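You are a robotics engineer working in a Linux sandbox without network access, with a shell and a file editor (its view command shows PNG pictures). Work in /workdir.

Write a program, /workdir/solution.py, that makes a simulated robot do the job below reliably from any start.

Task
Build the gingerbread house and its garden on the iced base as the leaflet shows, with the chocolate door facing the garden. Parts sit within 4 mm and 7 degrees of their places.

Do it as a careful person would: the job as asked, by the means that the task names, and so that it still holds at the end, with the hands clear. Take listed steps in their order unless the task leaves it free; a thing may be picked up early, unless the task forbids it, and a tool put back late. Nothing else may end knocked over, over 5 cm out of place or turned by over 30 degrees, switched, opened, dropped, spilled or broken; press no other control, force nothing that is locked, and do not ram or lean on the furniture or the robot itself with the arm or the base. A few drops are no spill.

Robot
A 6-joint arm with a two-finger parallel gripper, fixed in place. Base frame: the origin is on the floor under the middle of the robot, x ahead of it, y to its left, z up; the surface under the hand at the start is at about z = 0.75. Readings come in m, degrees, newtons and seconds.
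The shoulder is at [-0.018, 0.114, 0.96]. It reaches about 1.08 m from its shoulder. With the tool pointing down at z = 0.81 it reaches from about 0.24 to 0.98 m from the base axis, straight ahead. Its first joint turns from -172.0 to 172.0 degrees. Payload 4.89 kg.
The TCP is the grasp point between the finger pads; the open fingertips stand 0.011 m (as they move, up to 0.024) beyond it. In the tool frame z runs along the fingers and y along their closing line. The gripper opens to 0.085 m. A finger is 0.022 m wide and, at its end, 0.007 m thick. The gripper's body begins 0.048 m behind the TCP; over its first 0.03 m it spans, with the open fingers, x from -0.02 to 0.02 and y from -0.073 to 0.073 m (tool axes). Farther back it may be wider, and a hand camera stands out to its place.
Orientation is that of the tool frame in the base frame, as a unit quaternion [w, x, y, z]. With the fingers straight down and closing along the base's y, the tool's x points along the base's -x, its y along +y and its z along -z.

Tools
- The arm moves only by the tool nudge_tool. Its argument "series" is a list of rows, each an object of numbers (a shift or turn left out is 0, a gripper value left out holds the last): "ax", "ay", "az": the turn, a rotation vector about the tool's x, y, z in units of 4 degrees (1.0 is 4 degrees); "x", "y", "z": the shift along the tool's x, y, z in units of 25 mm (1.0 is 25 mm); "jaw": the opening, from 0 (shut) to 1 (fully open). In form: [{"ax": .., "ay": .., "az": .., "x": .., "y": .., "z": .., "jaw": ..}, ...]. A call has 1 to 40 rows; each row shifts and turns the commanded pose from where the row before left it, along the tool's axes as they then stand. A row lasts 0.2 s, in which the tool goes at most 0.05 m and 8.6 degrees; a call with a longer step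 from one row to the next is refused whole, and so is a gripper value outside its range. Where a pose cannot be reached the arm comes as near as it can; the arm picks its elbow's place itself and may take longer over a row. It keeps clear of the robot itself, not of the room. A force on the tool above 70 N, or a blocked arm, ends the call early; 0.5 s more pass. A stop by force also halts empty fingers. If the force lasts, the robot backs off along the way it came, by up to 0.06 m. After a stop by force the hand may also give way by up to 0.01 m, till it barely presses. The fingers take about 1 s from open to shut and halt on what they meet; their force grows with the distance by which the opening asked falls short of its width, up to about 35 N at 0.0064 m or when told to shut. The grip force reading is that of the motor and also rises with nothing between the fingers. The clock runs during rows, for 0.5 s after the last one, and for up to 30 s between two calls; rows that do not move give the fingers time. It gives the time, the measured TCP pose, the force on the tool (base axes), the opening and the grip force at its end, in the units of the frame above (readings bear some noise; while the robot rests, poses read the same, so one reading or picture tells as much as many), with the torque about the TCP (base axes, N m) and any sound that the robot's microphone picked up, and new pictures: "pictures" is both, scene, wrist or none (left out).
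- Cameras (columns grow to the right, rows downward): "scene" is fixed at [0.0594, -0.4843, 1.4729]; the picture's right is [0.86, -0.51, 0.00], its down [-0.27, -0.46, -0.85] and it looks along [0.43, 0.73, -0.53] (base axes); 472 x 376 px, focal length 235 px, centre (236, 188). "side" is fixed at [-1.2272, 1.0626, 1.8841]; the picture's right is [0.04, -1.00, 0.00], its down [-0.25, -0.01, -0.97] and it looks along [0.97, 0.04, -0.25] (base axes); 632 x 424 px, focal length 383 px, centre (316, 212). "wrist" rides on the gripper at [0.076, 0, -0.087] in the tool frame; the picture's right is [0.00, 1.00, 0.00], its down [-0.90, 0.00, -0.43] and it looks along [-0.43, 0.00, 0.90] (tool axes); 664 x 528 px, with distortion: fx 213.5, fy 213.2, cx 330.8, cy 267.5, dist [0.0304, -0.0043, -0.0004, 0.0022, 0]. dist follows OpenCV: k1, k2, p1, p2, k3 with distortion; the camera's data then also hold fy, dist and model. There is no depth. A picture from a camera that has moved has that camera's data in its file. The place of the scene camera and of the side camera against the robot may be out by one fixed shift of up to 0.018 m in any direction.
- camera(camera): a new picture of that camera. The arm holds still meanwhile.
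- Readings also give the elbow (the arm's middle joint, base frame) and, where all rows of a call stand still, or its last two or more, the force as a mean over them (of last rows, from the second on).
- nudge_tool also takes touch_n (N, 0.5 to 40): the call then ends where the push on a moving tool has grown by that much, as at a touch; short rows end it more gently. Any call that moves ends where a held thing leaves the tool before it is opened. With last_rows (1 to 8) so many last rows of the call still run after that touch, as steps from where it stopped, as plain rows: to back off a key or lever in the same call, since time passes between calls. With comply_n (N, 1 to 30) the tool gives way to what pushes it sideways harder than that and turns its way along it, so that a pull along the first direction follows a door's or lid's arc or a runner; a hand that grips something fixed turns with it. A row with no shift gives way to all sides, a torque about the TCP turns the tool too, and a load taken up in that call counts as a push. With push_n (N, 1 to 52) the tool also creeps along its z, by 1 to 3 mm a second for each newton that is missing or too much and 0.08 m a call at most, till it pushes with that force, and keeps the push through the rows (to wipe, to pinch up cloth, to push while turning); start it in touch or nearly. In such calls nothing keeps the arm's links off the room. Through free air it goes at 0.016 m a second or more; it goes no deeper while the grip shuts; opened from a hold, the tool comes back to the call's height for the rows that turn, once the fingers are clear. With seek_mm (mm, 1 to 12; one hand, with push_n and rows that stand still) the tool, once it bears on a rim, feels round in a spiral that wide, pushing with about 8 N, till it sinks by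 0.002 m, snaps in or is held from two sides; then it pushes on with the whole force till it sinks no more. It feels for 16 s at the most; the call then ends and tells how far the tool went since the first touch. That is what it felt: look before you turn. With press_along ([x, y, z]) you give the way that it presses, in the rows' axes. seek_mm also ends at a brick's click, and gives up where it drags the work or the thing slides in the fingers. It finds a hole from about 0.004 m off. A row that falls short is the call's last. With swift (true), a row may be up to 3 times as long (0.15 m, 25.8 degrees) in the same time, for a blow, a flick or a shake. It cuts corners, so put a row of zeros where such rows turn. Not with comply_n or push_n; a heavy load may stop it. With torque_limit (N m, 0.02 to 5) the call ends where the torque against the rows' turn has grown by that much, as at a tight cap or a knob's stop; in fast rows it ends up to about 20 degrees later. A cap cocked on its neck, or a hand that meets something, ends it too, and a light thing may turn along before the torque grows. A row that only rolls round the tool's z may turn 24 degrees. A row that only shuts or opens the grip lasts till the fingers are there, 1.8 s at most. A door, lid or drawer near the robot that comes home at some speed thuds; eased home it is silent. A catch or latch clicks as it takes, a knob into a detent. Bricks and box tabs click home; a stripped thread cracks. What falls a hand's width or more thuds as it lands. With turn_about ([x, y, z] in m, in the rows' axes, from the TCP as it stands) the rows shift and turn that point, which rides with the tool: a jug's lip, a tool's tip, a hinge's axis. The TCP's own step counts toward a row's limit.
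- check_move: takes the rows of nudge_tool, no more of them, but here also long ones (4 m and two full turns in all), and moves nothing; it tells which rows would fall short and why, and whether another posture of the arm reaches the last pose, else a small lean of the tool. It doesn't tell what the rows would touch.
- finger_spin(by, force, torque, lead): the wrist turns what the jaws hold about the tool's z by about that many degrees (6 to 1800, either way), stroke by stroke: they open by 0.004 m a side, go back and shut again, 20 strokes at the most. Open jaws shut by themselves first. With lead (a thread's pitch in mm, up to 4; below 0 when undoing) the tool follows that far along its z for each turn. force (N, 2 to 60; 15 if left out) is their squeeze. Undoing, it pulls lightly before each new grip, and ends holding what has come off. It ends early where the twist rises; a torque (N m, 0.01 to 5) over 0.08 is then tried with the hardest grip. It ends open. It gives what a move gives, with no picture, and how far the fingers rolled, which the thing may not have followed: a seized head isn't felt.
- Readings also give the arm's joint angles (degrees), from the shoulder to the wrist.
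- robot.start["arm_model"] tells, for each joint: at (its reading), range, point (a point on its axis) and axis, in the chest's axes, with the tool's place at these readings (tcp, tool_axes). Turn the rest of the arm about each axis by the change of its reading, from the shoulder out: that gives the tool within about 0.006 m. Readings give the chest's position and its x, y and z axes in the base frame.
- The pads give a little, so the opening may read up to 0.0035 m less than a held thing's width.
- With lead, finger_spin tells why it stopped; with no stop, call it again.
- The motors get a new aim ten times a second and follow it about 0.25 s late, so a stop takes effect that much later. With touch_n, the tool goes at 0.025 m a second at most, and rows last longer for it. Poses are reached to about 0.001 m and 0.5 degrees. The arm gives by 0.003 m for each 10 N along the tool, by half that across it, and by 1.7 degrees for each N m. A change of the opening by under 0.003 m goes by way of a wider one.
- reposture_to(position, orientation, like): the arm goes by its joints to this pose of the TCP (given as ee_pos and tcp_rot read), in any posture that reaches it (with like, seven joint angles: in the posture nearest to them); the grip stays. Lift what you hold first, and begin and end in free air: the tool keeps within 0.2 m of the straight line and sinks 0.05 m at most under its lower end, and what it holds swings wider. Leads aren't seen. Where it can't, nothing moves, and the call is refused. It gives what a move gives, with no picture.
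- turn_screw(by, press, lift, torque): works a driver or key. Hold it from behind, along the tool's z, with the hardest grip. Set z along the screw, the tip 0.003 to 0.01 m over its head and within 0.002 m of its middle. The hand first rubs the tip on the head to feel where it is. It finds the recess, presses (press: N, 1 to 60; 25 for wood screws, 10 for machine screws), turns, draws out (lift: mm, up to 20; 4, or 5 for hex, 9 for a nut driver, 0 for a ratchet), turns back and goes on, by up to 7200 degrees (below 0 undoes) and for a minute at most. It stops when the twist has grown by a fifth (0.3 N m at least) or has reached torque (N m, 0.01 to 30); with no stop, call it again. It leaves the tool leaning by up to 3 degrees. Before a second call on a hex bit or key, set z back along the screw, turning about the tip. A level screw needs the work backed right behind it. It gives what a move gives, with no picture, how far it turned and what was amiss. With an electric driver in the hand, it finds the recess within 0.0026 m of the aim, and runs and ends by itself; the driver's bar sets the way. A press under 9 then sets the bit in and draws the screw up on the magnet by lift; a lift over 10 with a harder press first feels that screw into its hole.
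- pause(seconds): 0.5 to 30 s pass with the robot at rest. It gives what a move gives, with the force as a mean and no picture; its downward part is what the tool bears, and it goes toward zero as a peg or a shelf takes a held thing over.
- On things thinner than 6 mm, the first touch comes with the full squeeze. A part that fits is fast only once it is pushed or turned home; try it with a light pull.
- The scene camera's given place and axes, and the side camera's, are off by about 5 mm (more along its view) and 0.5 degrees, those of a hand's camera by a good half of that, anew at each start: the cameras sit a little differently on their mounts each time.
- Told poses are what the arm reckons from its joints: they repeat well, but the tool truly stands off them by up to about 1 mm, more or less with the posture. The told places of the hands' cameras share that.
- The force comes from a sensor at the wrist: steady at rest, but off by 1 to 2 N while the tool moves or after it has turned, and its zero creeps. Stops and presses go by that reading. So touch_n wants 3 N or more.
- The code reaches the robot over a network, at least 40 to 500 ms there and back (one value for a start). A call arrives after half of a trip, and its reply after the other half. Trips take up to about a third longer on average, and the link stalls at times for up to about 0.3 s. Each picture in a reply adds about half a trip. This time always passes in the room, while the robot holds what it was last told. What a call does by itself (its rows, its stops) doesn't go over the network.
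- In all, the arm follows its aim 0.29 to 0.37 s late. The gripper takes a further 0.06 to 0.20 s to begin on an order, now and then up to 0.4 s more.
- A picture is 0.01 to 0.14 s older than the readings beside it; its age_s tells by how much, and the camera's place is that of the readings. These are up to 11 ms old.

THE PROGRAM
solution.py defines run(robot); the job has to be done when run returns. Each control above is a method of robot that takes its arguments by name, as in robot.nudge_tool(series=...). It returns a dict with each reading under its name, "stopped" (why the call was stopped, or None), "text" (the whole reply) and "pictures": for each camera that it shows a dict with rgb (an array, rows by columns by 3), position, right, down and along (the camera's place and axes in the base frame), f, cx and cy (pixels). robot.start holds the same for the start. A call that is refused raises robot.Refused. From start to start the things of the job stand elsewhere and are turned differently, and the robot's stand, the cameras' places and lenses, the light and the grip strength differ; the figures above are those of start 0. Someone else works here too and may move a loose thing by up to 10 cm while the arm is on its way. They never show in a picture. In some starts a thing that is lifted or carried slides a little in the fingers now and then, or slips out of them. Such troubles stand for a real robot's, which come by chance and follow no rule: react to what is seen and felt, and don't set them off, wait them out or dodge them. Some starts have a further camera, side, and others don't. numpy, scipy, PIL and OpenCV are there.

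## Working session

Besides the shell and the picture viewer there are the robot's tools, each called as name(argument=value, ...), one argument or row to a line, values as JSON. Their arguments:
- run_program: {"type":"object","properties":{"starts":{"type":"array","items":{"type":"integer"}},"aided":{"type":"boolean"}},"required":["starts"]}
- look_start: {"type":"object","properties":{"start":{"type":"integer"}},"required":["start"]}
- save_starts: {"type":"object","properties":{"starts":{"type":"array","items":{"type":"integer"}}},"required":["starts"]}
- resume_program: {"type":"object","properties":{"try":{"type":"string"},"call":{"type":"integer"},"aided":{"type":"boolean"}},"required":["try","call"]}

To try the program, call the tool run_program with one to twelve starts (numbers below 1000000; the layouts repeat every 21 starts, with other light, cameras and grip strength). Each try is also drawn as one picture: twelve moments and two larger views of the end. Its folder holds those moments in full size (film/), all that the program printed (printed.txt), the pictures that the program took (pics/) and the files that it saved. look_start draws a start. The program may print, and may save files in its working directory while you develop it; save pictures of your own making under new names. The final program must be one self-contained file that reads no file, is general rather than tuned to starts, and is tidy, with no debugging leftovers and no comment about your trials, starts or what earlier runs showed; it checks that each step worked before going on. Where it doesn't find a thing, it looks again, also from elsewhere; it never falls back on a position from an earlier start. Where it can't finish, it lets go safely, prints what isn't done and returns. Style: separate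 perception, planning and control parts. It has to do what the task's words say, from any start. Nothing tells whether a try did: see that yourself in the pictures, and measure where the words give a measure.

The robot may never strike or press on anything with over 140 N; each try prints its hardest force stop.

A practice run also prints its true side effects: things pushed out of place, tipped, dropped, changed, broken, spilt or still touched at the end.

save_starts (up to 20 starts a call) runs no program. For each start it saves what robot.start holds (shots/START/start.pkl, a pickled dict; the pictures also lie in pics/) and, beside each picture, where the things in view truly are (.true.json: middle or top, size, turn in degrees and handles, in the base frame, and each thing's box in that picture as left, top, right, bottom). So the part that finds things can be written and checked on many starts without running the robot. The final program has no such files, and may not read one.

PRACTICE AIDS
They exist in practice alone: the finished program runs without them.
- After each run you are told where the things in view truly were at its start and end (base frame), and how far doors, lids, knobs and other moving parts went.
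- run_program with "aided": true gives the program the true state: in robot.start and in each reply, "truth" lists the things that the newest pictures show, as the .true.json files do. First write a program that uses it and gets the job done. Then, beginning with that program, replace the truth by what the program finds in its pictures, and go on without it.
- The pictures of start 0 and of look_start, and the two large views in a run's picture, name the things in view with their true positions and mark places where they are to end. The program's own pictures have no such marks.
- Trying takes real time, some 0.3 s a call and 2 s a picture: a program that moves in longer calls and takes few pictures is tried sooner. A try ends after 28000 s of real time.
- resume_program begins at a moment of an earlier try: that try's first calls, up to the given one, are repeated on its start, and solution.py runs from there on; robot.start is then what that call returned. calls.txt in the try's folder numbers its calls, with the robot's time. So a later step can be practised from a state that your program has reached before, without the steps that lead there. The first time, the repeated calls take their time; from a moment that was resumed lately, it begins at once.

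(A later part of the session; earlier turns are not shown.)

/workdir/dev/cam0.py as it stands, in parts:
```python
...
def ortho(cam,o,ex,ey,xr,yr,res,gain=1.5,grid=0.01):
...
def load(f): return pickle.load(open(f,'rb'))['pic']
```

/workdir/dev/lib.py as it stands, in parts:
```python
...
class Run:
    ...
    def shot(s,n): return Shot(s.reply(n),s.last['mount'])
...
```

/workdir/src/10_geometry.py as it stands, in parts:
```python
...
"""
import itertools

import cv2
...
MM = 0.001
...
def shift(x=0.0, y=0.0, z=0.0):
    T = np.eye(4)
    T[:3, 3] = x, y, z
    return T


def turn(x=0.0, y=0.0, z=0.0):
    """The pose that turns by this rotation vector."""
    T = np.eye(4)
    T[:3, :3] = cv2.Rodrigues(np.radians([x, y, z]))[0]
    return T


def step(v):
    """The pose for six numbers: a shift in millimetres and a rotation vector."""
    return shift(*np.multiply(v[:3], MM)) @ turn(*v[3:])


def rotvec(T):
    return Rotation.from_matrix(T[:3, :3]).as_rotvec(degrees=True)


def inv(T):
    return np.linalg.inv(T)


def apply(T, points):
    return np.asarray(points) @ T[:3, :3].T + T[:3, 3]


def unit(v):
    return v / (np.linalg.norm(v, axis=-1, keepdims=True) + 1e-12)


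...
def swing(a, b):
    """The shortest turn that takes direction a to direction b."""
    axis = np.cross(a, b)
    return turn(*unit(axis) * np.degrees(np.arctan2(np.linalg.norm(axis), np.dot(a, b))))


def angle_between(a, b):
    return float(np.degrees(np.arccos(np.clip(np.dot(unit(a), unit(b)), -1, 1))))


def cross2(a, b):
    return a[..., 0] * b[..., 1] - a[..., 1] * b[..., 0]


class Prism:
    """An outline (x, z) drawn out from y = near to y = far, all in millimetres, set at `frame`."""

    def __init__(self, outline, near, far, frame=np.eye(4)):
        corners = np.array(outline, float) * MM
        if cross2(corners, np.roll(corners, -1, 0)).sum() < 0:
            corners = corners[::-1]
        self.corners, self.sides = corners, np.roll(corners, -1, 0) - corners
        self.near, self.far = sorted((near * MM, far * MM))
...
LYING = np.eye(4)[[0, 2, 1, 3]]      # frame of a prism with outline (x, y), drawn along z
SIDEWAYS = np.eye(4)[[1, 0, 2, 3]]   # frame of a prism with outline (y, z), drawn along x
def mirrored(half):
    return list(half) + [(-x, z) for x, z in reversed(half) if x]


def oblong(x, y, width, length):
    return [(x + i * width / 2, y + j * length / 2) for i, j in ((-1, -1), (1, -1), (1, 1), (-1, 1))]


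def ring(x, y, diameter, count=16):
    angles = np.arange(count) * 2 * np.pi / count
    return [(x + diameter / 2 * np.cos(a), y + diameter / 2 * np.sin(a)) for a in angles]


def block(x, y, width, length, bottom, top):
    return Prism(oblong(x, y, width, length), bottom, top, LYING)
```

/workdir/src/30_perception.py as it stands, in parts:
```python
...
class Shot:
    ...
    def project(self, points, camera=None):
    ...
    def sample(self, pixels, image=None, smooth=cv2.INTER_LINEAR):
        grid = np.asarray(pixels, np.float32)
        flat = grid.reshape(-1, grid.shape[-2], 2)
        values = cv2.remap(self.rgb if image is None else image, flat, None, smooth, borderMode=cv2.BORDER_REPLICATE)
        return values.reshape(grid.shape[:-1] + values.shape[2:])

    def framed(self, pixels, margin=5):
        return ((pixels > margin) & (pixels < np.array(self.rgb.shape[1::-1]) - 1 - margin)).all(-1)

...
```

View /tmp/a.png

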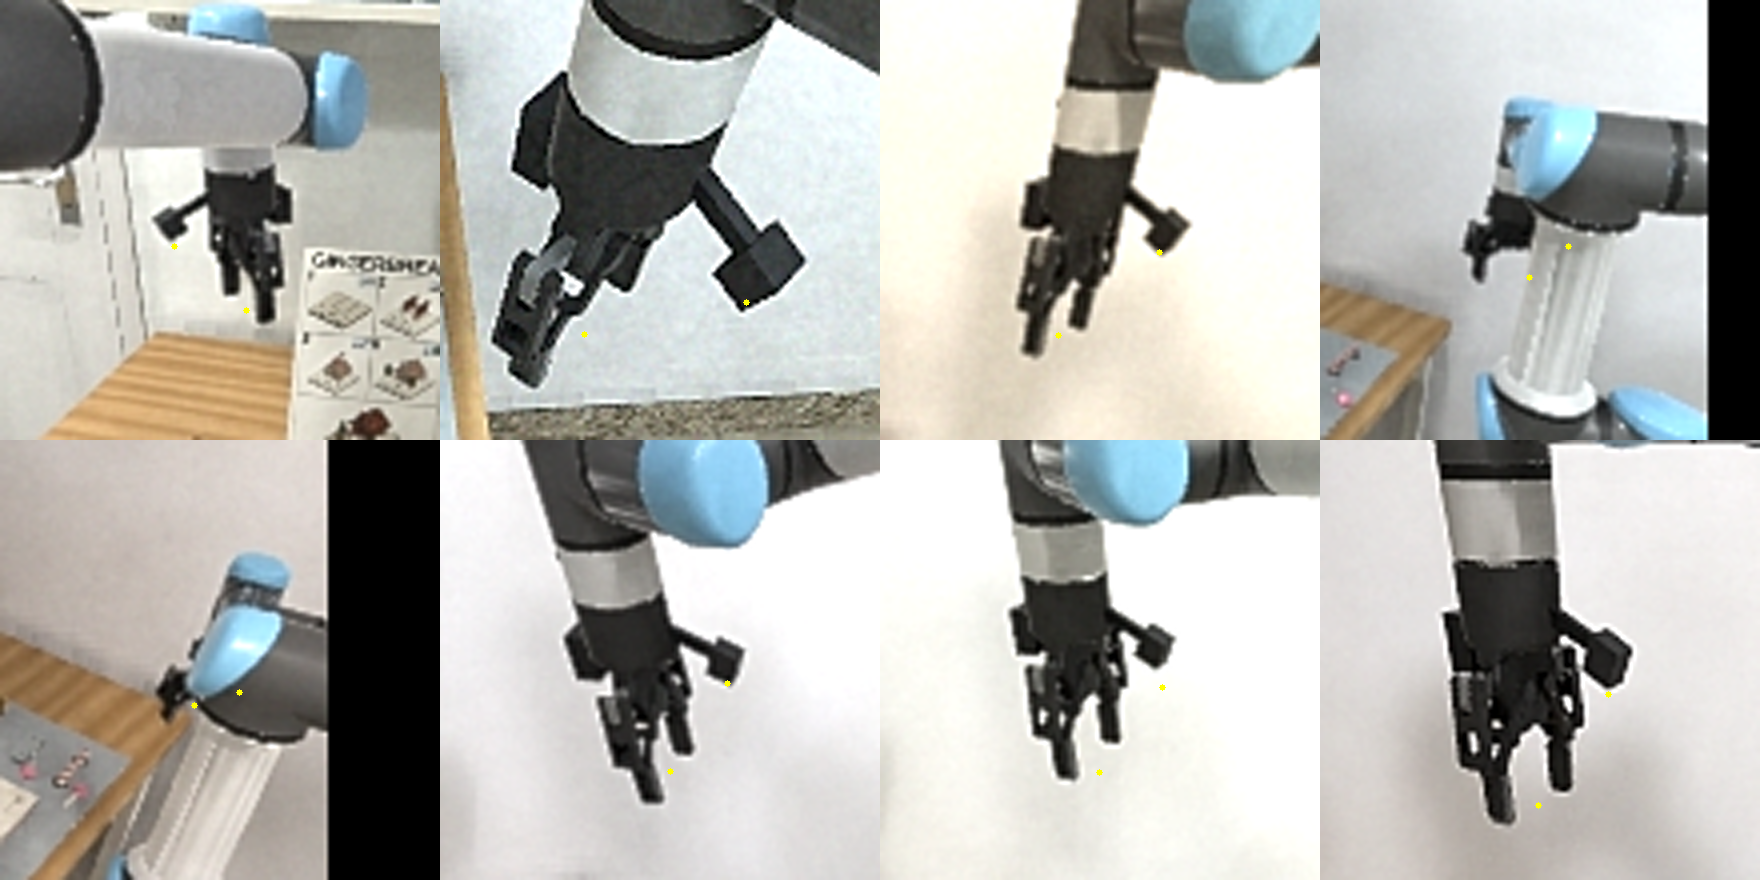

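```bash
cd /workdir && cp -r src /tmp/src_old && python3 - <<'E'
s=open('src/10_geometry.py').read()
a=s.index('class Prism:'); b=s.index('LYING = ')
s=s[:a]+'''def grid(*axes):
    """Every combination of the values, one to a row."""
    return np.stack(np.meshgrid(*axes, indexing="ij"), -1).reshape(-1, len(axes))


def between(a, b, count):
    return a + (b - a) * np.arange(1, count + 1)[:, None] / (count + 1)


class Prism:
    """An outline (x, z) drawn out from y = near to y = far, all in millimetres, set at `frame`."""

    def __init__(self, outline, near, far, frame=np.eye(4)):
        corners = np.array(outline, float) * MM
        if cross2(corners, np.roll(corners, -1, 0)).sum() < 0:
            corners = corners[::-1]
        self.corners, self.sides = corners, np.roll(corners, -1, 0) - corners
        self.near, self.far = near * MM, far * MM
        self.frame, self.into = frame, inv(frame)
        self.vertices = self.lift(corners, [self.near, self.far])

    def lift(self, flat, depths):
        return apply(self.frame, np.vstack([np.insert(flat, 1, y, axis=1) for y in depths]))

    def covers(self, q):
        """Whether the points (x, z) lie within the outline."""
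        a, d = self.corners - q[:, None], self.sides
        straddles = (a[..., 1] > 0) != (a[..., 1] + d[:, 1] > 0)
        return (straddles & (cross2(a, d) * d[:, 1] > 0)).sum(1) % 2 == 1

    def blocks(self, points, eye):
        """Whether the prism lies between each point and the eye."""
        p = apply(self.into, points)
        d = apply(self.into, eye) - p
        t = (np.array([self.near, self.far]) - p[:, 1:2]) / (d[:, 1:2] + 1e-12)
        t0, t1 = np.maximum(t.min(1), 0), np.minimum(t.max(1), 1)
        start, way = (p + t0[:, None] * d)[:, ::2], ((t1 - t0)[:, None] * d)[:, None, ::2]
        a = self.corners - start[:, None]
        det = cross2(way, self.sides) + 1e-18
        s, u = cross2(a, self.sides) / det, cross2(a, way) / det
        return (t1 > t0) & (((s > 0) & (s < 1) & (u >= 0) & (u < 1)).any(1) | self.covers(start))

    def skin(self, spacing=3 * MM):
        """Points all over the surface."""
        cover = lambda a, b: np.linspace(a, b, int(np.linalg.norm(b - a) / spacing) + 2)
        rim = np.vstack([cover(a, a + side) for a, side in zip(self.corners, self.sides)])
        face = grid(*map(cover, self.corners.min(0), self.corners.max(0)))
        return np.vstack([self.lift(rim, cover(self.near, self.far)),
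                          self.lift(face[self.covers(face)], [self.near, self.far])])

    @cached_property
    def edges(self):
        """Samples on the edges: points, directions, and the normals of the two faces that meet there."""
        n = len(self.corners)
        normals = np.insert(unit(self.sides[:, ::-1] * [1, -1]), 1, 0, axis=1) @ self.frame[:3, :3].T
        near, far, axis = self.vertices[:n], self.vertices[n:], self.frame[:3, 1]
        rows = []
        for i in range(n):
            lines = [(near[i], near[(i + 1) % n], -axis, 1), (far[i], far[(i + 1) % n], axis, 1)]
            if cross2(self.sides[i - 1], self.sides[i]) > 0:
                lines.append((near[i], far[i], normals[i - 1], 4))
            for a, b, other, least in lines:
                count = max(least, int(np.linalg.norm(b - a) / (3 * MM)))
                rows += [(point, unit(b - a), normals[i], other) for point in between(a, b, count)]
        return np.array(rows).transpose(1, 0, 2)

    def contours(self, eye):
        """The edge samples that face the eye: points, directions, outward normals, and which are on the rim."""
        points, along, first, second = self.edges
        a, b = ((unit(eye - points) * normal).sum(1) for normal in (first, second))
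        rim = (a > 0) != (b > 0)
        keep = rim | ((np.minimum(a, b) > 0.2) & ((first * second).sum(1) < 0.8))
        return points[keep], along[keep], unit(first + second)[keep], rim[keep]


class Ball:
    """A ball around the origin, with the methods of a prism."""

    def __init__(self, diameter):
        self.radius = diameter / 2 * MM
        self.vertices = self.skin(self.radius / 2)

    def blocks(self, points, eye):
        way = unit(eye - points)
        t = -(points * way).sum(1)
        return (t > 0) & (np.linalg.norm(points + t[:, None] * way, axis=1) < self.radius)

    def skin(self, spacing=3 * MM):
        count = int(4 * np.pi * (self.radius / spacing) ** 2)
        z, angle = np.linspace(-1, 1, count), np.arange(count) * np.pi * (3 - np.sqrt(5))
        return self.radius * np.c_[np.sqrt(1 - z * z) * np.cos(angle), np.sqrt(1 - z * z) * np.sin(angle), z]

    def contours(self, eye):
        sine, facing = self.radius / np.linalg.norm(eye), swing([0, 0, 1], unit(eye))
        out = apply(facing, np.insert(np.array(ring(0, 0, 2, 48)) * np.sqrt(1 - sine ** 2), 2, sine, axis=1))
        return self.radius * out, unit(np.cross(eye, out)), out, np.ones(len(out), bool)


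class Shape:
    """A rigid thing made of prisms and balls."""

    def __init__(self, *solids):
        self.solids = solids

    @cached_property
    def skin(self):
        return np.vstack([solid.skin() for solid in self.solids])

    def contours(self, eye):
        return [np.concatenate(column) for column in zip(*(solid.contours(eye) for solid in self.solids))]


'''+s[b:]
s=s.replace("import itertools\n","from functools import cached_property, lru_cache\n")
s=s.replace('''def ring(x, y, diameter, count=16):''','''def ring(x, y, diameter, count=24):''')
s=s.replace('''    axis = np.cross(a, b)
    return turn(*unit(axis) * np.degrees(np.arctan2(np.linalg.norm(axis), np.dot(a, b))))''','''    axis = np.cross(a, b) + [1e-9, 0, 0]
    return turn(*axis / np.linalg.norm(axis) * angle_between(a, b))''')
s=s.replace('''    return float(np.degrees(np.arccos(np.clip(np.dot(unit(a), unit(b)), -1, 1))))''','''    return float(np.degrees(np.arctan2(np.linalg.norm(np.cross(a, b)), np.dot(a, b))))''')
open('src/10_geometry.py','w').write(s)
E
cat > src/20_kit.py <<'E'


# ======================================================================================= kit model

BASE_HEIGHT = 0.776                  # of the iced top over the floor, roughly
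BOARD, TABLE = -18 * MM, -26 * MM    # in the kit frame
SLOT_DEPTH = 10 * MM
PITCH = 38.0                         # of the roof
BALL_RADIUS, STICK = 12 * MM, 50 * MM    # of a cake pop; the stick is counted from the ball's middle

BASE_SLOTS = [oblong(side * x, y, width, length) for side in (-1, 1)
              for x, y, width, length in ((43, 40, 9.1, 126.6), (86, -50, 21.6, 9.1), (62, -103, 61.6, 9.1))]
BASE_HOLES = [ring(side * 36, -58, 6.8, 8) for side in (-1, 1)]
BASE_PATH = [ring(0, -28 - 24 * k, 15.9, 16) for k in range(4)]
RACKS = (-325, -275, -225, -180, 180, 225, 275, 320)
FIXTURES = Shape(block(0, 0, 240, 250, -18, 0), block(250, -50, 100, 28, -18, -4),
                 *[block(x, y, 8, 6, -18, -4) for x in (205, 295) for y in (-139, -121)],
                 *[block(x + side * 7, 55, 5, 50, -18, -10) for x in RACKS for side in (-1, 1)])
BOARD_OUTLINE = oblong(0, -20, 760, 340)
LEAFLET_ZONE = oblong(0, 385, 600, 400)


def plate(half_outline):
    return Shape(Prism(mirrored(half_outline), -4, 4))


def on_slope(down, up):
    """The point of a gable that is `down` its slope from the apex and `up` off that slope."""
    c, s = np.cos(np.radians(PITCH)), np.sin(np.radians(PITCH))
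    return down * c + up * s, 101 - down * s + up * c


WALL = plate([(61, 0), (62.5, 1.5), (62.5, 73), (50, 73), (47.7, 70), (47.7, 38), (38.3, 38), (38.3, 70), (36, 73)])
GABLE = plate([(36, 0), (38.3, 3), (38.3, 28), (47.7, 28), (47.7, 3), (50, 0), (62.5, 0), (62.5, 52.2),
               on_slope(53, 0), on_slope(53, 8), on_slope(51, 11), on_slope(43, 11), on_slope(41, 8),
               on_slope(41, 0), (0, 101)])
TREE = plate([(10, 0), (10, 18), (26, 18), (13, 39.5), (20, 39.5), (8, 60), (14, 60), (0, 82)])
FENCE = plate([(28.5, 0), (30, 1.5), (30, 38.5), (24, 45), (18, 38.5), (18, 28), (14, 28), (14, 38.5), (8, 45),
               (2, 38.5), (2, 28)])
ROOF = Shape(block(0, 0, 92, 136, 0, 8), Prism(mirrored([(10, 8), (11, 16), (8.5, 28)]), -9, 9))
CANDY = Shape(Prism(ring(0, 0, 12), -65, 65))
POP = Shape(Ball(24), Prism(ring(0, 0, 6, 16), -50, -11, LYING))


def fingertip(opening):
    """How far the fingertips stand beyond the TCP."""
    return np.sqrt(0.0575 ** 2 - (opening / 2 - 0.0057) ** 2) - 0.033


@lru_cache(None)
def gripper(opening):
    """The hand with its camera, in the tool frame."""
    h, t = opening / 2 / MM, fingertip(opening) / MM
    knuckle = np.interp(opening, [0, 0.04, 0.085], [55, 61, 62]), np.interp(opening, [0, 0.085], [-63, -87])
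    finger = [(h, t), (h + 8, t), (h + 14, t - 22), (h + 15, t - 37), (h, t - 37)]
    joint = [(h, t - 37), (h + 20, t - 37), (h + 32, t - 47), (knuckle[0] + 7, knuckle[1] + 3),
             (knuckle[0] + 5, knuckle[1] - 7), (20, -90), (7, -78), (h, t - 50)]
    link = [(h + 1, t - 40), (h + 14, t - 40), (20, -78), (7, -78)]
    prisms = [block(0, 0, 75, 75, -190, -66), block(0, 0, 38, 36, -66, -50), block(-48, 0, 21, 44, -135, -85),
              Prism([(37, -145), (37, -125), (62, -105), (62, -103), (92, -89), (106, -118)], -18, 18)]
    for side in (-1, 1):
        for outline, half in ((finger, 11), (joint, 14), (link, 19.5)):
            prisms.append(Prism([(side * y, z) for y, z in outline], -half, half, SIDEWAYS))
    return Shape(*prisms)
E
cd dev && python3 - <<'E'
from lib import *
import glob
# brightness of the icing across pictures and colour of things
r=Run(7)
for n in r.pics[:40:2]:
    s=r.shot(n); P=apply(r.kit,np.c_[grid(np.arange(-110,111,10),np.arange(-115,116,10)),np.zeros(23*24)]*MM); px=s.project(P); ok=s.framed(px)
    c=s.sample(px[ok][None])[0]; c=c[c.min(1)>np.percentile(c.min(1),60)]
    print(n,np.median(c,0),s.rgb.mean())
E
```

```text
1 [ 170.31  173.66  169.94] 86.24372
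3 [ 159.91  163.25  159.69] 84.246376
5 [ 149.45  153.00  149.54] 79.58919
7 [ 167.43  170.77  166.84] 68.27287
10 [ 143.18  145.74  141.77] 76.755005
14 [ 153.17  155.72  152.29] 83.53152
16 [ 172.02  175.06  171.36] 103.183464
20 [ 130.61  132.89  128.00] 75.72827
24 [ 147.37  149.41  145.45] 82.28464
26 [ 151.27  154.20  150.25] 84.90097
30 [ 138.89  139.93  135.14] 82.96177
34 [ 157.34  160.17  156.04] 91.3304
36 [ 152.84  155.61  152.00] 79.94085
40 [ 143.00  145.53  140.62] 88.102806
44 [ 151.28  153.06  150.16] 91.46865
46 [ 135.01  137.00  134.01] 72.80333
50 [ 137.46  139.46  135.16] 81.470795
54 [ 130.53  131.92  128.08] 83.48172
56 [ 146.87  149.31  146.21] 88.69907
60 [ 152.26  153.99  150.71] 87.204285
```

```bash
cd /workdir && python3 - <<'E'
s=open('src/20_kit.py').read()
s=s.replace('''    """The hand with its camera, in the tool frame."""''','''    """The gripper's shape in the tool frame."""''')
s=s.replace('''block(0, 0, 38, 36, -66, -50), block(-48, 0, 21, 44, -135, -85),
              Prism([(37, -145), (37, -125), (62, -105), (62, -103), (92, -89), (106, -118)], -18, 18)]''','''block(0, 0, 38, 36, -66, -50), block(-48, 0, 21, 44, -135, -85)]''')
s=s.replace('''def fingertip(opening):''','''CAMERA_BODY = Shape(Prism([(37, -145), (37, -120), (62, -92), (91, -78), (106, -112)], -18, 18))


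def fingertip(opening):''').replace("LYING))\n\n\nCAMERA_BODY","LYING))\nCAMERA_BODY")
open('src/20_kit.py','w').write(s)
E
cat > src/30_perception.py <<'E'


# ====================================================================================== perception

CAMERA_MOUNT = shift(0.076, 0, -0.087) @ turn(y=-25.5) @ turn(z=90)


@dataclass
class Rig:
    """What is calibrated: the kit frame in the robot's frame, the camera on the tool, and its white balance."""
    kit: np.ndarray = field(default_factory=lambda: shift(z=BASE_HEIGHT))
    mount: np.ndarray = field(default_factory=CAMERA_MOUNT.copy)
    gain: np.ndarray = field(default_factory=lambda: np.ones(3))


def reading_pose(reply):
    """The tool's pose in the robot's frame; the wrist camera's axes, where given, are the finer reading."""
    T = shift(*reply["ee_pos"])
    picture = (reply.get("pictures") or {}).get("wrist")
    if picture:
        axes = np.array([picture[k] for k in ("right", "down", "along")]).T
        T[:3, :3] = Rotation.from_matrix(axes).as_matrix() @ CAMERA_MOUNT[:3, :3].T
    else:
        T[:3, :3] = Rotation.from_quat(np.roll(reply["tcp_rot"], -1)).as_matrix()
    return T


class Shot:
    """A wrist picture.  `told` is the tool's pose by the arm's reckoning, `tool` the best estimate of it."""

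    def __init__(self, reply, rig):
        picture = reply["pictures"]["wrist"]
        self.rgb = (np.asarray(picture["rgb"]) * rig.gain).astype(np.float32)
        self.focal = np.array([picture["f"], picture.get("fy", picture["f"])])
        self.centre = np.array([picture["cx"], picture["cy"]])
        self.distortion = np.asarray(picture.get("dist", np.zeros(5)), float)
        self.tool = self.told = inv(rig.kit) @ reading_pose(reply)
        self.mount, self.gripper = rig.mount, gripper(round(reply["width"], 4))

    @property
    def camera(self):
        return self.tool @ self.mount

    @property
    def eye(self):
        return self.camera[:3, 3]

    def project(self, points, camera=None):
        q = apply(inv(self.camera if camera is None else camera), points)
        depth = np.maximum(q[..., 2], 0.3 * np.abs(q[..., :2]).max(-1) + 1e-6)
        x, y = q[..., 0] / depth, q[..., 1] / depth
        k1, k2, p1, p2, k3 = self.distortion
        r = np.minimum(x * x + y * y, 4.5)
        gain = 1 + r * (k1 + r * (k2 + r * k3))
        return np.stack([x * gain + 2 * p1 * x * y + p2 * (r + 2 * x * x),
                         y * gain + 2 * p2 * x * y + p1 * (r + 2 * y * y)], -1) * self.focal + self.centre

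    def rays(self, pixels):
        """Unit directions of view through the pixels."""
        flat = (np.reshape(pixels, (-1, 1, 2)) - self.centre) / self.focal
        flat = cv2.undistortPoints(flat, np.eye(3), self.distortion)[:, 0]
        return unit(np.c_[flat, np.ones(len(flat))]) @ self.camera[:3, :3].T

    def sample(self, pixels, image=None, smooth=cv2.INTER_LINEAR):
        spots = np.asarray(pixels, np.float32)
        values = cv2.remap(self.rgb if image is None else image, spots.reshape(-1, spots.shape[-2], 2), None, smooth,
                           borderMode=cv2.BORDER_REPLICATE)
        return values.reshape(spots.shape[:-1] + values.shape[2:])

    def framed(self, pixels, margin=5):
        return ((pixels > margin) & (pixels < np.array(self.rgb.shape[1::-1]) - 1 - margin)).all(-1)

    def mask(self, things=(), margin=3):
        """The pixels that the gripper and the things, given as (shape, pose), may cover."""
        mask = np.zeros(self.rgb.shape[:2], np.uint8)
        for shape, at in [(self.gripper, self.tool), *things]:
            for solid in shape.solids:
                pixels = self.project(apply(at, solid.vertices))
                if self.framed(pixels, -100).any():
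                    cv2.fillConvexPoly(mask, cv2.convexHull(np.round(pixels).astype(np.int32)), 1)
        return cv2.dilate(mask, np.ones((2 * margin + 1,) * 2, np.uint8))

    def sees(self, points, things=()):
        """Which points show in the picture, past the gripper and the things."""
        seen = self.framed(self.project(points))
        for shape, at in [(self.gripper, self.tool), *things]:
            local, eye = apply(inv(at), points), apply(inv(at), self.eye)
            for solid in shape.solids:
                if seen.any():
                    seen[seen] = ~solid.blocks(local[seen], eye)
        return seen

    def normals(self, points, along):
        """Pixels of edge samples, and unit normals of the edges in the picture."""
        pixels = self.project(points)
        tangent = unit(self.project(points + along * 0.1 * MM) - pixels)
        return pixels, tangent[..., ::-1] * [-1, 1]

    def find_edges(self, pixels, normals, reach, rising=False):
        """Where the clearest edge lies along each normal, and how strong it is."""
        steps = np.arange(-reach - 2, reach + 2.01, 0.25)
        line = pixels[:, None] + normals[:, None] * steps[:, None]
        tangent = (normals[:, ::-1] * [1, -1])[:, None]
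        profile = np.mean([self.sample(line + k * tangent, smooth=cv2.INTER_CUBIC) for k in (-1, 0, 1)], 0)
        slope = 4 * gaussian_filter1d(profile, 2, axis=1, order=1)
        strength = slope.mean(2) if rising else np.sqrt((slope ** 2).mean(2))
        peaks = (strength[:, 1:-1] >= strength[:, :-2]) & (strength[:, 1:-1] > strength[:, 2:])
        merit = peaks * strength[:, 1:-1] * (np.abs(steps[1:-1]) <= reach) / (1 + (steps[1:-1] / reach) ** 2)
        rows, i = np.arange(len(pixels)), merit.argmax(1) + 1
        a, b, c = (strength[rows, i + k] for k in (-1, 0, 1))
        offset = steps[i] + 0.25 * np.clip((a - c) / (2 * (a - 2 * b + c) - 1e-9), -1, 1)
        return pixels + normals * offset[:, None], np.where(merit.max(1) > 0, b, 0)

    def top_view(self, level, things=()):
        """The picture laid out on a level plane: the cells' places, their colours, and which are in plain view."""
        axis = np.arange(-0.55, 0.55, CELL)
        x, y = np.meshgrid(axis + self.tool[0, 3], axis + self.tool[1, 3])
        places = np.dstack([x, y, np.full_like(x, level)])
        pixels = self.project(places)
        seen = self.framed(pixels) & (self.sample(pixels, self.mask(things), cv2.INTER_NEAREST) == 0)
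        return places, self.sample(pixels), seen


CELL = 2.5 * MM      # of top views


def match_pattern(places, evidence, outlines, half):
    """The level pose at which the outlines best match the evidence of a top view, and the match (0 to 1)."""
    noise = np.random.default_rng(0).normal(0, 0.01, evidence.shape)
    evidence = (cv2.GaussianBlur(evidence, (0, 0), 1.5) + noise).astype(np.float32)
    best = None, 0.0
    for yaw in range(0, 360, 3):
        pattern = np.zeros((2 * half + 1,) * 2, np.float32)
        for outline in outlines:
            corners = np.array(outline) * MM @ turn(z=yaw)[:2, :2].T / CELL + half
            cv2.fillPoly(pattern, [np.round(corners * 16).astype(np.int32)], 1.0, shift=4)
        match = cv2.matchTemplate(evidence, cv2.GaussianBlur(pattern, (0, 0), 1.5), cv2.TM_CCOEFF_NORMED)
        _, score, _, (column, row) = cv2.minMaxLoc(match)
        if score > best[1]:
            best = shift(*places[row + half, column + half]) @ turn(z=yaw), score
    return best


def solve(misfit, start, spread, softness):
    """Robust least squares on pixel misfits, with each unknown held toward zero by its spread."""
    def residuals(v):
        r = misfit(v)
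        return np.r_[np.sign(r) * softness * np.sqrt(np.log1p((r / softness) ** 2)), v / spread]

    return least_squares(residuals, start, x_scale=spread, max_nfev=25).x


# ------------------------------------------------------------------------------------ the iced base

def base_edges():
    """Samples on the edges of the iced top: points, directions, and normals toward the icing."""
    rows = []
    rims = [(o, 0, 1) for o in BASE_SLOTS + BASE_HOLES] + [(o, 0.8, 1) for o in BASE_PATH]
    for outline, height, sign in rims + [(oblong(0, 0, 240.2, 250.2), 0, -1)]:
        corners = np.c_[outline, np.full(len(outline), height)] * MM
        for a, b in zip(corners, np.roll(corners, -1, 0)):
            count, along = max(1, int(np.linalg.norm(b - a) / (4 * MM))), unit(b - a)
            rows += [(point, along, sign * np.cross(along, [0, 0, 1])) for point in between(a, b, count)]
    return np.array(rows).transpose(1, 0, 2)


BASE_EDGES = base_edges()


def match_base(shot, base, reach, things=()):
    """Edge points of the iced top, the pixels where they were found, their normals, and the share of the
    visible ones that were found."""
    points, along, toward_icing = BASE_EDGES
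    seen = shot.sees(apply(base, points), things)
    if seen.sum() < 10:
        return points[:0], np.zeros((0, 2)), np.zeros((0, 2)), 0.0
    placed = apply(base, points[seen])
    pixels, normals = shot.normals(placed, along[seen] @ base[:3, :3].T)
    icing = shot.project(placed + toward_icing[seen] @ base[:3, :3].T * 0.1 * MM) - pixels
    normals *= np.sign((icing * normals).sum(1))[:, None]
    found, strength = shot.find_edges(pixels, normals, reach, rising=True)
    good = strength > 4
    return points[seen][good], found[good], normals[good], good.mean()


def spot_base(shot):
    """A rough pose of the iced base from its pattern of slots, and how well that matched (0 to 1)."""
    places, colours, seen = shot.top_view(0.0)
    grey = colours.min(2)
    around = cv2.morphologyEx(grey, cv2.MORPH_CLOSE, np.ones((9, 9), np.uint8))
    dark = np.clip((around - grey) / (around + 20), 0, 0.4) * seen
    on_white = np.clip(around / np.percentile(around[seen], 98), 0, 1) ** 2
    return match_pattern(places, dark * on_white, BASE_SLOTS + BASE_HOLES + BASE_PATH, 55)


def register(shot, reaches=(4, 2, 1.5), slack=1.5, twist=0.15, things=()):
    """The base's pose as this shot shows it, and the number of edge points that bear it out."""
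    v = np.zeros(6)
    for reach in reaches:
        points, found, normals, _ = match_base(shot, step(v), reach, things)
        if len(points) < 30:
            return np.eye(4), 0
        misfit = lambda v: ((shot.project(apply(step(v), points)) - found) * normals).sum(1)
        v = solve(misfit, v, np.array([slack] * 3 + [min(twist, 0.3)] * 2 + [twist]), reach / 4)
    return step(v), int((np.abs(misfit(v)) < 0.7).sum())


def calibrate(shots, rig):
    """A better rig from several shots of the base, and the share of the base's edges that bear it out."""
    def unpack(v):
        cameras = [shot.tool @ step(v[10 + 6 * i:16 + 6 * i]) @ CAMERA_MOUNT @ step(v[4:10])
                   for i, shot in enumerate(shots)]
        return step([*v[:3], 0, 0, v[3]]), cameras

    def misfit(v):
        base, cameras = unpack(v)
        return np.concatenate([((shot.project(apply(base, points), camera) - found) * normals).sum(1)
                               for shot, camera, (points, found, normals, _) in zip(shots, cameras, matches)])

    own = [register(shot, (10, 6, 3, 2), 20, 3)[0] for shot in shots]
    matches = [match_base(shot, base, 2) for shot, base in zip(shots, own)]
    if min(len(match[0]) for match in matches) < 30:
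        return rig, 0.0
    spread = np.array([50, 50, 20, 10] + [6] * 3 + [0.6] * 3 + ([0.3] * 3 + [0.05] * 3) * len(shots))
    v = solve(misfit, solve(misfit, 0 * spread, spread, 5.0), spread, 0.5)
    share = (np.abs(misfit(v)) < 0.7).mean() * np.mean([match[3] for match in matches])
    spots = grid(np.arange(-100, 101, 20), np.arange(-80, 121, 20), [0]) * MM
    icing = [shot.sample(shot.project(p[shot.sees(p)])) for shot, p in zip(shots, (apply(b, spots) for b in own))]
    gain = rig.gain * 170 / np.median(np.vstack(icing), 0)
    return Rig(rig.kit @ unpack(v)[0], CAMERA_MOUNT @ step(v[4:10]), gain), share
E
sed -i 's/^from functools import cached_property, lru_cache/from dataclasses import dataclass, field\nfrom functools import cached_property, lru_cache/' src/10_geometry.py
mv src/60_job.py /tmp/60_job_exp.py
cat > dev/lib.py <<'E'
import glob,pickle,json,os,sys,time
for _f in sorted(glob.glob('/workdir/src/[0-9]*.py')):
    if not _f.endswith('debug.py'): exec(compile(open(_f).read(),_f,'exec'))
np.set_printoptions(precision=2,suppress=True,floatmode='fixed',sign=' ',linewidth=180)
def six(T): return np.r_[T[:3,3]*1000,rotvec(T)]
def rundir(k,s='*'): return k if isinstance(k,str) else sorted(glob.glob('/workdir/runs/%03d_start%s'%(k,s)))[0]
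class Run:
    def __init__(s,k,start='*'):
        s.dir=rundir(k,start); s.calls={c['n']:c for c in pickle.load(open(s.dir+'/calls.pkl','rb'))}
        s.files=sorted(glob.glob(s.dir+'/pics/*_wrist.png')); s.pics=[n for n,c in s.calls.items() if 'wrist' in c['pictures']]
        s.map=dict(zip(s.pics[::-1],s.files[::-1]))
        s.rig=Rig(s.last['kit'],s.last['mount'],s.last.get('gain',np.ones(3)*1.1))
    def reply(s,n):
        c=dict(s.calls[n]); rgb=cv2.imread(s.map[n])[:,:,::-1]
        assert int(rgb.astype(np.int64).sum())==c['pictures']['wrist']['sum']
        c['pictures']={'wrist':dict(c['pictures']['wrist'],rgb=rgb)}; return c
    @property
    def last(s): return s.calls[max(s.calls)]
    @property
    def kit(s): return s.rig.kit
    def shot(s,n): return Shot(s.reply(n),s.rig)
def bgr(shot,gain=1.25): return np.ascontiguousarray(np.clip(shot.rgb[:,:,::-1]*gain,0,255).astype(np.uint8))
def sheet(ims,cols=3,out='/tmp/a.png',scale=1,labels=None):
    ims=[cv2.resize(i,None,fx=scale,fy=scale,interpolation=cv2.INTER_CUBIC if scale>=1 else cv2.INTER_AREA) for i in ims]
    h=max(i.shape[0] for i in ims); w=max(i.shape[1] for i in ims); W=np.zeros((-(-len(ims)//cols)*h,cols*w,3),np.uint8)
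    for k,i in enumerate(ims):
        if labels: cv2.putText(i,str(labels[k]),(4,16),0,0.55,(0,255,255),2)
        W[k//cols*h:k//cols*h+i.shape[0],k%cols*w:k%cols*w+i.shape[1]]=i
    cv2.imwrite(out,W)
def show(r,ns,cols=4,scale=0.75,box=(0,0,664,440),out='/tmp/a.png'):
    r=r if isinstance(r,Run) else Run(r); sheet([bgr(r.shot(n))[box[1]:box[3],box[0]:box[2]] for n in ns],cols,out,scale,ns)
def overlay(shot,things,box=None,scale=3,others=(),gain=1.4):
    box=box or (0,0,664,528); im=cv2.resize(bgr(shot,gain)[box[1]:box[3],box[0]:box[2]],None,fx=scale,fy=scale,interpolation=cv2.INTER_CUBIC)
    for shape,at in things:
        P,_,N,rim=shape.contours(apply(inv(at),shot.eye)); seen=shot.sees(apply(at,P+N*0.0003),list(things)+list(others))
        if seen.any():
            for u,k in zip((shot.project(apply(at,P[seen]))-box[:2]+0.5)*scale-0.5,rim[seen]): cv2.circle(im,tuple(np.round(u).astype(int)),1,(255,255,0) if k else (0,255,255),-1)
    return im
def rect(shot,at,xr,zr,res=0.00017,gain=1.6,y=0):
    import cam0
    class C:
        pic={'rgb':np.clip(shot.rgb,0,255).astype(np.uint8)}; proj=staticmethod(shot.project)
    return cam0.ortho(C,apply(at,[0,y,0]),at[:3,0],at[:3,2],xr,zr,res,gain)
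def start_shot(k):
    d=pickle.load(open(f'/workdir/shots/{k}/start.pkl','rb')); return Shot(d,Rig())
E
cd dev && python3 - <<'E'
from lib import *
r=Run(7)
t=time.time(); s=Shot(r.reply(1),Rig()); b,sc=spot_base(s); print(six(Rig().kit@b),sc,time.time()-t)
rig=Rig(Rig().kit@b); rig,share=calibrate([Shot(r.reply(n),rig) for n in (2,3,4,5)],rig); print(six(rig.kit),six(r.kit),six(inv(CAMERA_MOUNT)@rig.mount),rig.gain,share,time.time()-t)
R=lambda x:shift(x,0.055,BOARD)@turn(z=90)
th={'wall':(WALL,R(-0.18)),'wall2':(WALL,R(-0.225)),'gable':(GABLE,R(-0.275)),'gable2':(GABLE,R(-0.325)),'tree':(TREE,R(0.18)),'tree2':(TREE,R(0.225)),'fence':(FENCE,R(0.275)),'fence2':(FENCE,R(0.32)),
 'roof':(ROOF,shift(-0.195,-0.11,BOARD)),'roof2':(ROOF,shift(-0.32,-0.11,BOARD)),'candy':(CANDY,shift(0.25,-0.13,-0.006)@turn(z=90)),'pop':(POP,shift(0.28,-0.05,0.034))}
r.rig=rig
ims=[overlay(r.shot(n),list(th.values()),box,2.6,[(FIXTURES,np.eye(4))]) for n,box in ((6,(60,170,420,370)),(7,(270,200,630,400)),(8,(150,200,510,400)),(10,(280,0,640,200)))]
sheet(ims,2)
E
```

```text
[569.60 220.20 776.00   0.00   0.00 -45.00] 0.9382534027099609 1.1848809719085693
[569.24 222.45 775.71   0.00   0.00 -45.09] [569.24 222.45 775.71   0.00   0.00 -45.09] [ 2.34  1.08  6.72  0.14 -0.03  0.12] [ 1.18  1.16  1.19] 0.9971099395290877 2.5778090953826904
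```

View /tmp/a.png

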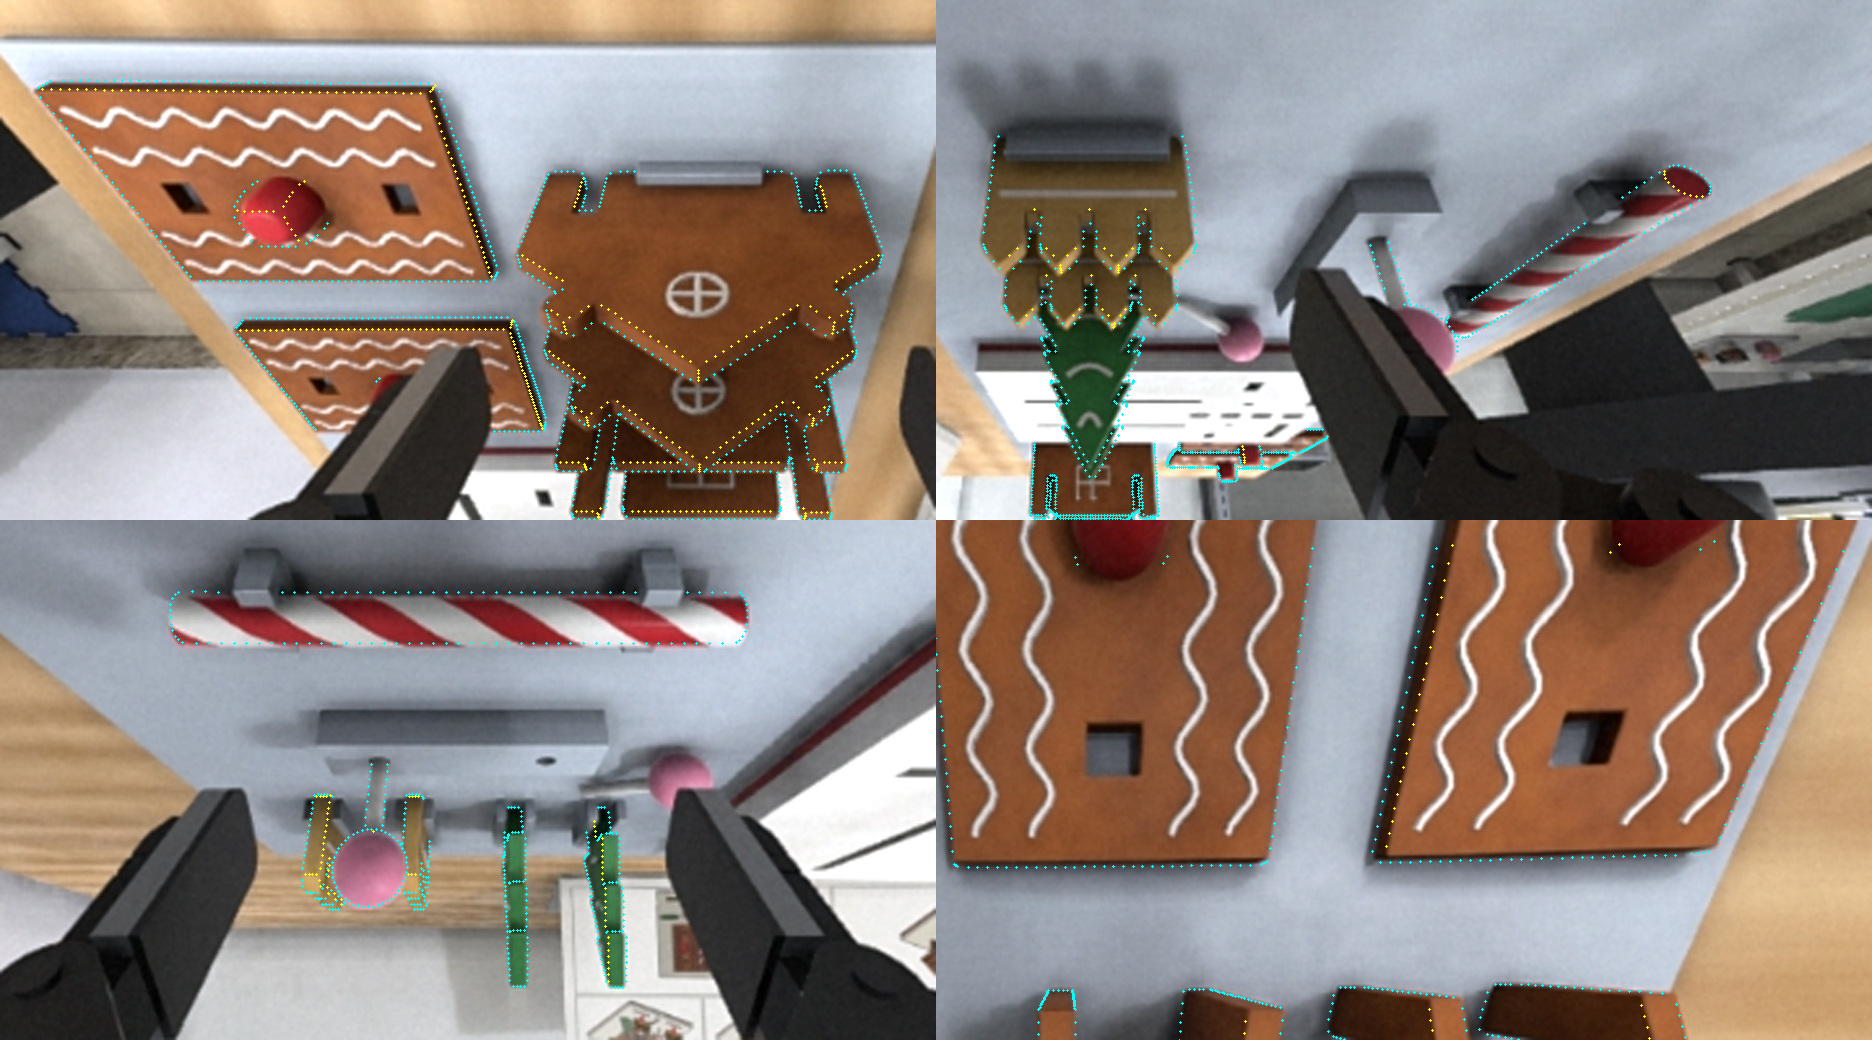

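```bash
cd /workdir && python3 - <<'E'
s=open('src/10_geometry.py').read()
s=s.replace('''    """A rigid thing made of prisms and balls."""

    def __init__(self, *solids):
        self.solids = solids
''','''    """A rigid thing made of prisms and balls; the `rough` ones are too inexact to give contours."""

    def __init__(self, *exact, rough=()):
        self.exact, self.solids = exact, [*exact, *rough]
''').replace("solid.contours(eye) for solid in self.solids","solid.contours(eye) for solid in self.exact")
open('src/10_geometry.py','w').write(s)
s=open('src/20_kit.py').read()
s=s.replace("ROOF = Shape(block(0, 0, 92, 136, 0, 8), Prism(mirrored([(10, 8), (11, 16), (8.5, 28)]), -9, 9))","ROOF = Shape(block(0, 0, 92, 136, 0, 8), rough=[Prism(ring(0, 0, 22, 12), 8, 28, LYING)])")
open('src/20_kit.py','w').write(s)
E
cd dev && python3 - <<'E'
from lib import *
out={}; ims=[]
for k in range(20):
    d=pickle.load(open(f'/workdir/shots/{k}/start.pkl','rb')); s=Shot(d,Rig()); b,sc=spot_base(s)
    if sc<0.65: print(k,'no',sc); continue
    rig=Rig(Rig().kit@b); s=Shot(d,rig); b,n=register(s,(6,3,2),10,2); rig=Rig(rig.kit@b); s=Shot(d,rig)
    p=grid(np.arange(-100,101,20),np.arange(-80,121,20),[0])*MM; ic=np.median(s.sample(s.project(p[s.sees(p)])),0); rig.gain=170/ic; s=Shot(d,rig); out[k]=rig
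    def col(P):
        P=np.array(P,float)*MM; ok=s.sees(P)
        if not ok.any(): return '      -      '
        c=np.median(s.sample(s.project(P[ok])),0); return '%3d %.2f %.2f'%(c.max(),c[0]/c.sum(),c[1]/c.sum())
    print(k,'%.2f'%sc,n,ic.round().astype(int),'roof',col([(x,y,-10) for x in(-195,-320) for y in(-170,-50,-135,-85)]),'wall',col([(x,y,50) for x in(-180,-225) for y in(30,55,80)]),'tree',col([(x,55,30) for x in(180,225)]),'fence',col([(x,y,10) for x in(275,320) for y in (45,65)]),'gum',col([(x,-110,8) for x in(-195,-320)]),'board',col([(x,-20,-18) for x in(-150,140,340)]),'table',col([(x,170,-26) for x in(-300,-200,-100,300)]))
    ims.append(bgr(s)[:400])
pickle.dump({k:(r.kit,r.gain) for k,r in out.items()},open('/tmp/rigs.pkl','wb'))
sheet(ims,4,scale=0.7)
E
```

```text
0 0.88 486 [ 153  156  153] roof 112 0.50 0.30 wall 108 0.50 0.31 tree       -       fence       -       gum 147 0.59 0.20 board 117 0.32 0.33 table 135 0.41 0.34
1 0.91 506 [ 160  162  155] roof 127 0.50 0.31 wall  83 0.55 0.30 tree  67 0.24 0.48 fence  82 0.44 0.35 gum 166 0.60 0.19 board 138 0.31 0.33 table 129 0.41 0.34
2 0.78 482 [ 152  148  142] roof 129 0.50 0.31 wall 126 0.50 0.30 tree  70 0.27 0.45 fence  95 0.43 0.36 gum 171 0.60 0.19 board 143 0.32 0.33 table 156 0.41 0.34
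3 no 0.5622264742851257
4 0.86 552 [ 189  175  156] roof 109 0.52 0.30 wall       -       tree  71 0.24 0.49 fence  84 0.44 0.35 gum       -       board 123 0.31 0.33 table 104 0.41 0.34
5 0.90 507 [ 170  170  161] roof       -       wall       -       tree       -       fence       -       gum       -       board 128 0.31 0.33 table 156 0.39 0.33
6 0.83 552 [ 158  150  141] roof       -       wall       -       tree  76 0.25 0.47 fence  99 0.44 0.35 gum       -       board 139 0.32 0.33 table 116 0.42 0.33
7 0.86 530 [ 165  159  146] roof       -       wall       -       tree  91 0.25 0.48 fence 117 0.44 0.35 gum       -       board 135 0.31 0.33 table 143 0.41 0.34
8 0.68 361 [ 171  172  158] roof 113 0.51 0.31 wall  72 0.52 0.31 tree       -       fence       -       gum 145 0.60 0.19 board 109 0.31 0.34 table 107 0.41 0.34
9 0.86 508 [ 200  194  181] roof       -       wall       -       tree  88 0.24 0.48 fence 100 0.44 0.35 gum       -       board 139 0.31 0.33 table 126 0.41 0.34
10 0.86 481 [ 146  144  137] roof       -       wall       -       tree       -       fence  94 0.44 0.35 gum       -       board 139 0.31 0.33 table 123 0.41 0.34
11 no 0.5909736156463623
12 0.89 532 [ 219  207  189] roof 121 0.50 0.31 wall 115 0.50 0.31 tree  72 0.24 0.49 fence 108 0.44 0.35 gum 157 0.58 0.20 board 128 0.32 0.33 table  87 0.44 0.33
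13 0.92 552 [ 164  159  146] roof 113 0.50 0.31 wall 125 0.51 0.30 tree       -       fence       -       gum 157 0.56 0.21 board 131 0.32 0.33 table 141 0.42 0.33
14 0.80 466 [ 166  156  139] roof 114 0.52 0.31 wall  96 0.50 0.30 tree  49 0.26 0.47 fence  68 0.41 0.37 gum 146 0.62 0.18 board 137 0.32 0.33 table  59 0.36 0.33
15 no 0.5866668820381165
16 no 0.4837300777435303
17 0.76 461 [ 165  157  145] roof 109 0.51 0.30 wall 101 0.50 0.31 tree  69 0.26 0.46 fence  93 0.45 0.35 gum 143 0.60 0.19 board 120 0.32 0.32 table 106 0.41 0.34
18 0.88 507 [ 163  165  163] roof       -       wall       -       tree  90 0.25 0.47 fence 148 0.42 0.35 gum       -       board 154 0.31 0.33 table 138 0.41 0.34
19 0.87 552 [ 187  183  173] roof 119 0.50 0.30 wall       -       tree  66 0.25 0.47 fence  74 0.45 0.35 gum       -       board 131 0.31 0.33 table 122 0.41 0.34
```

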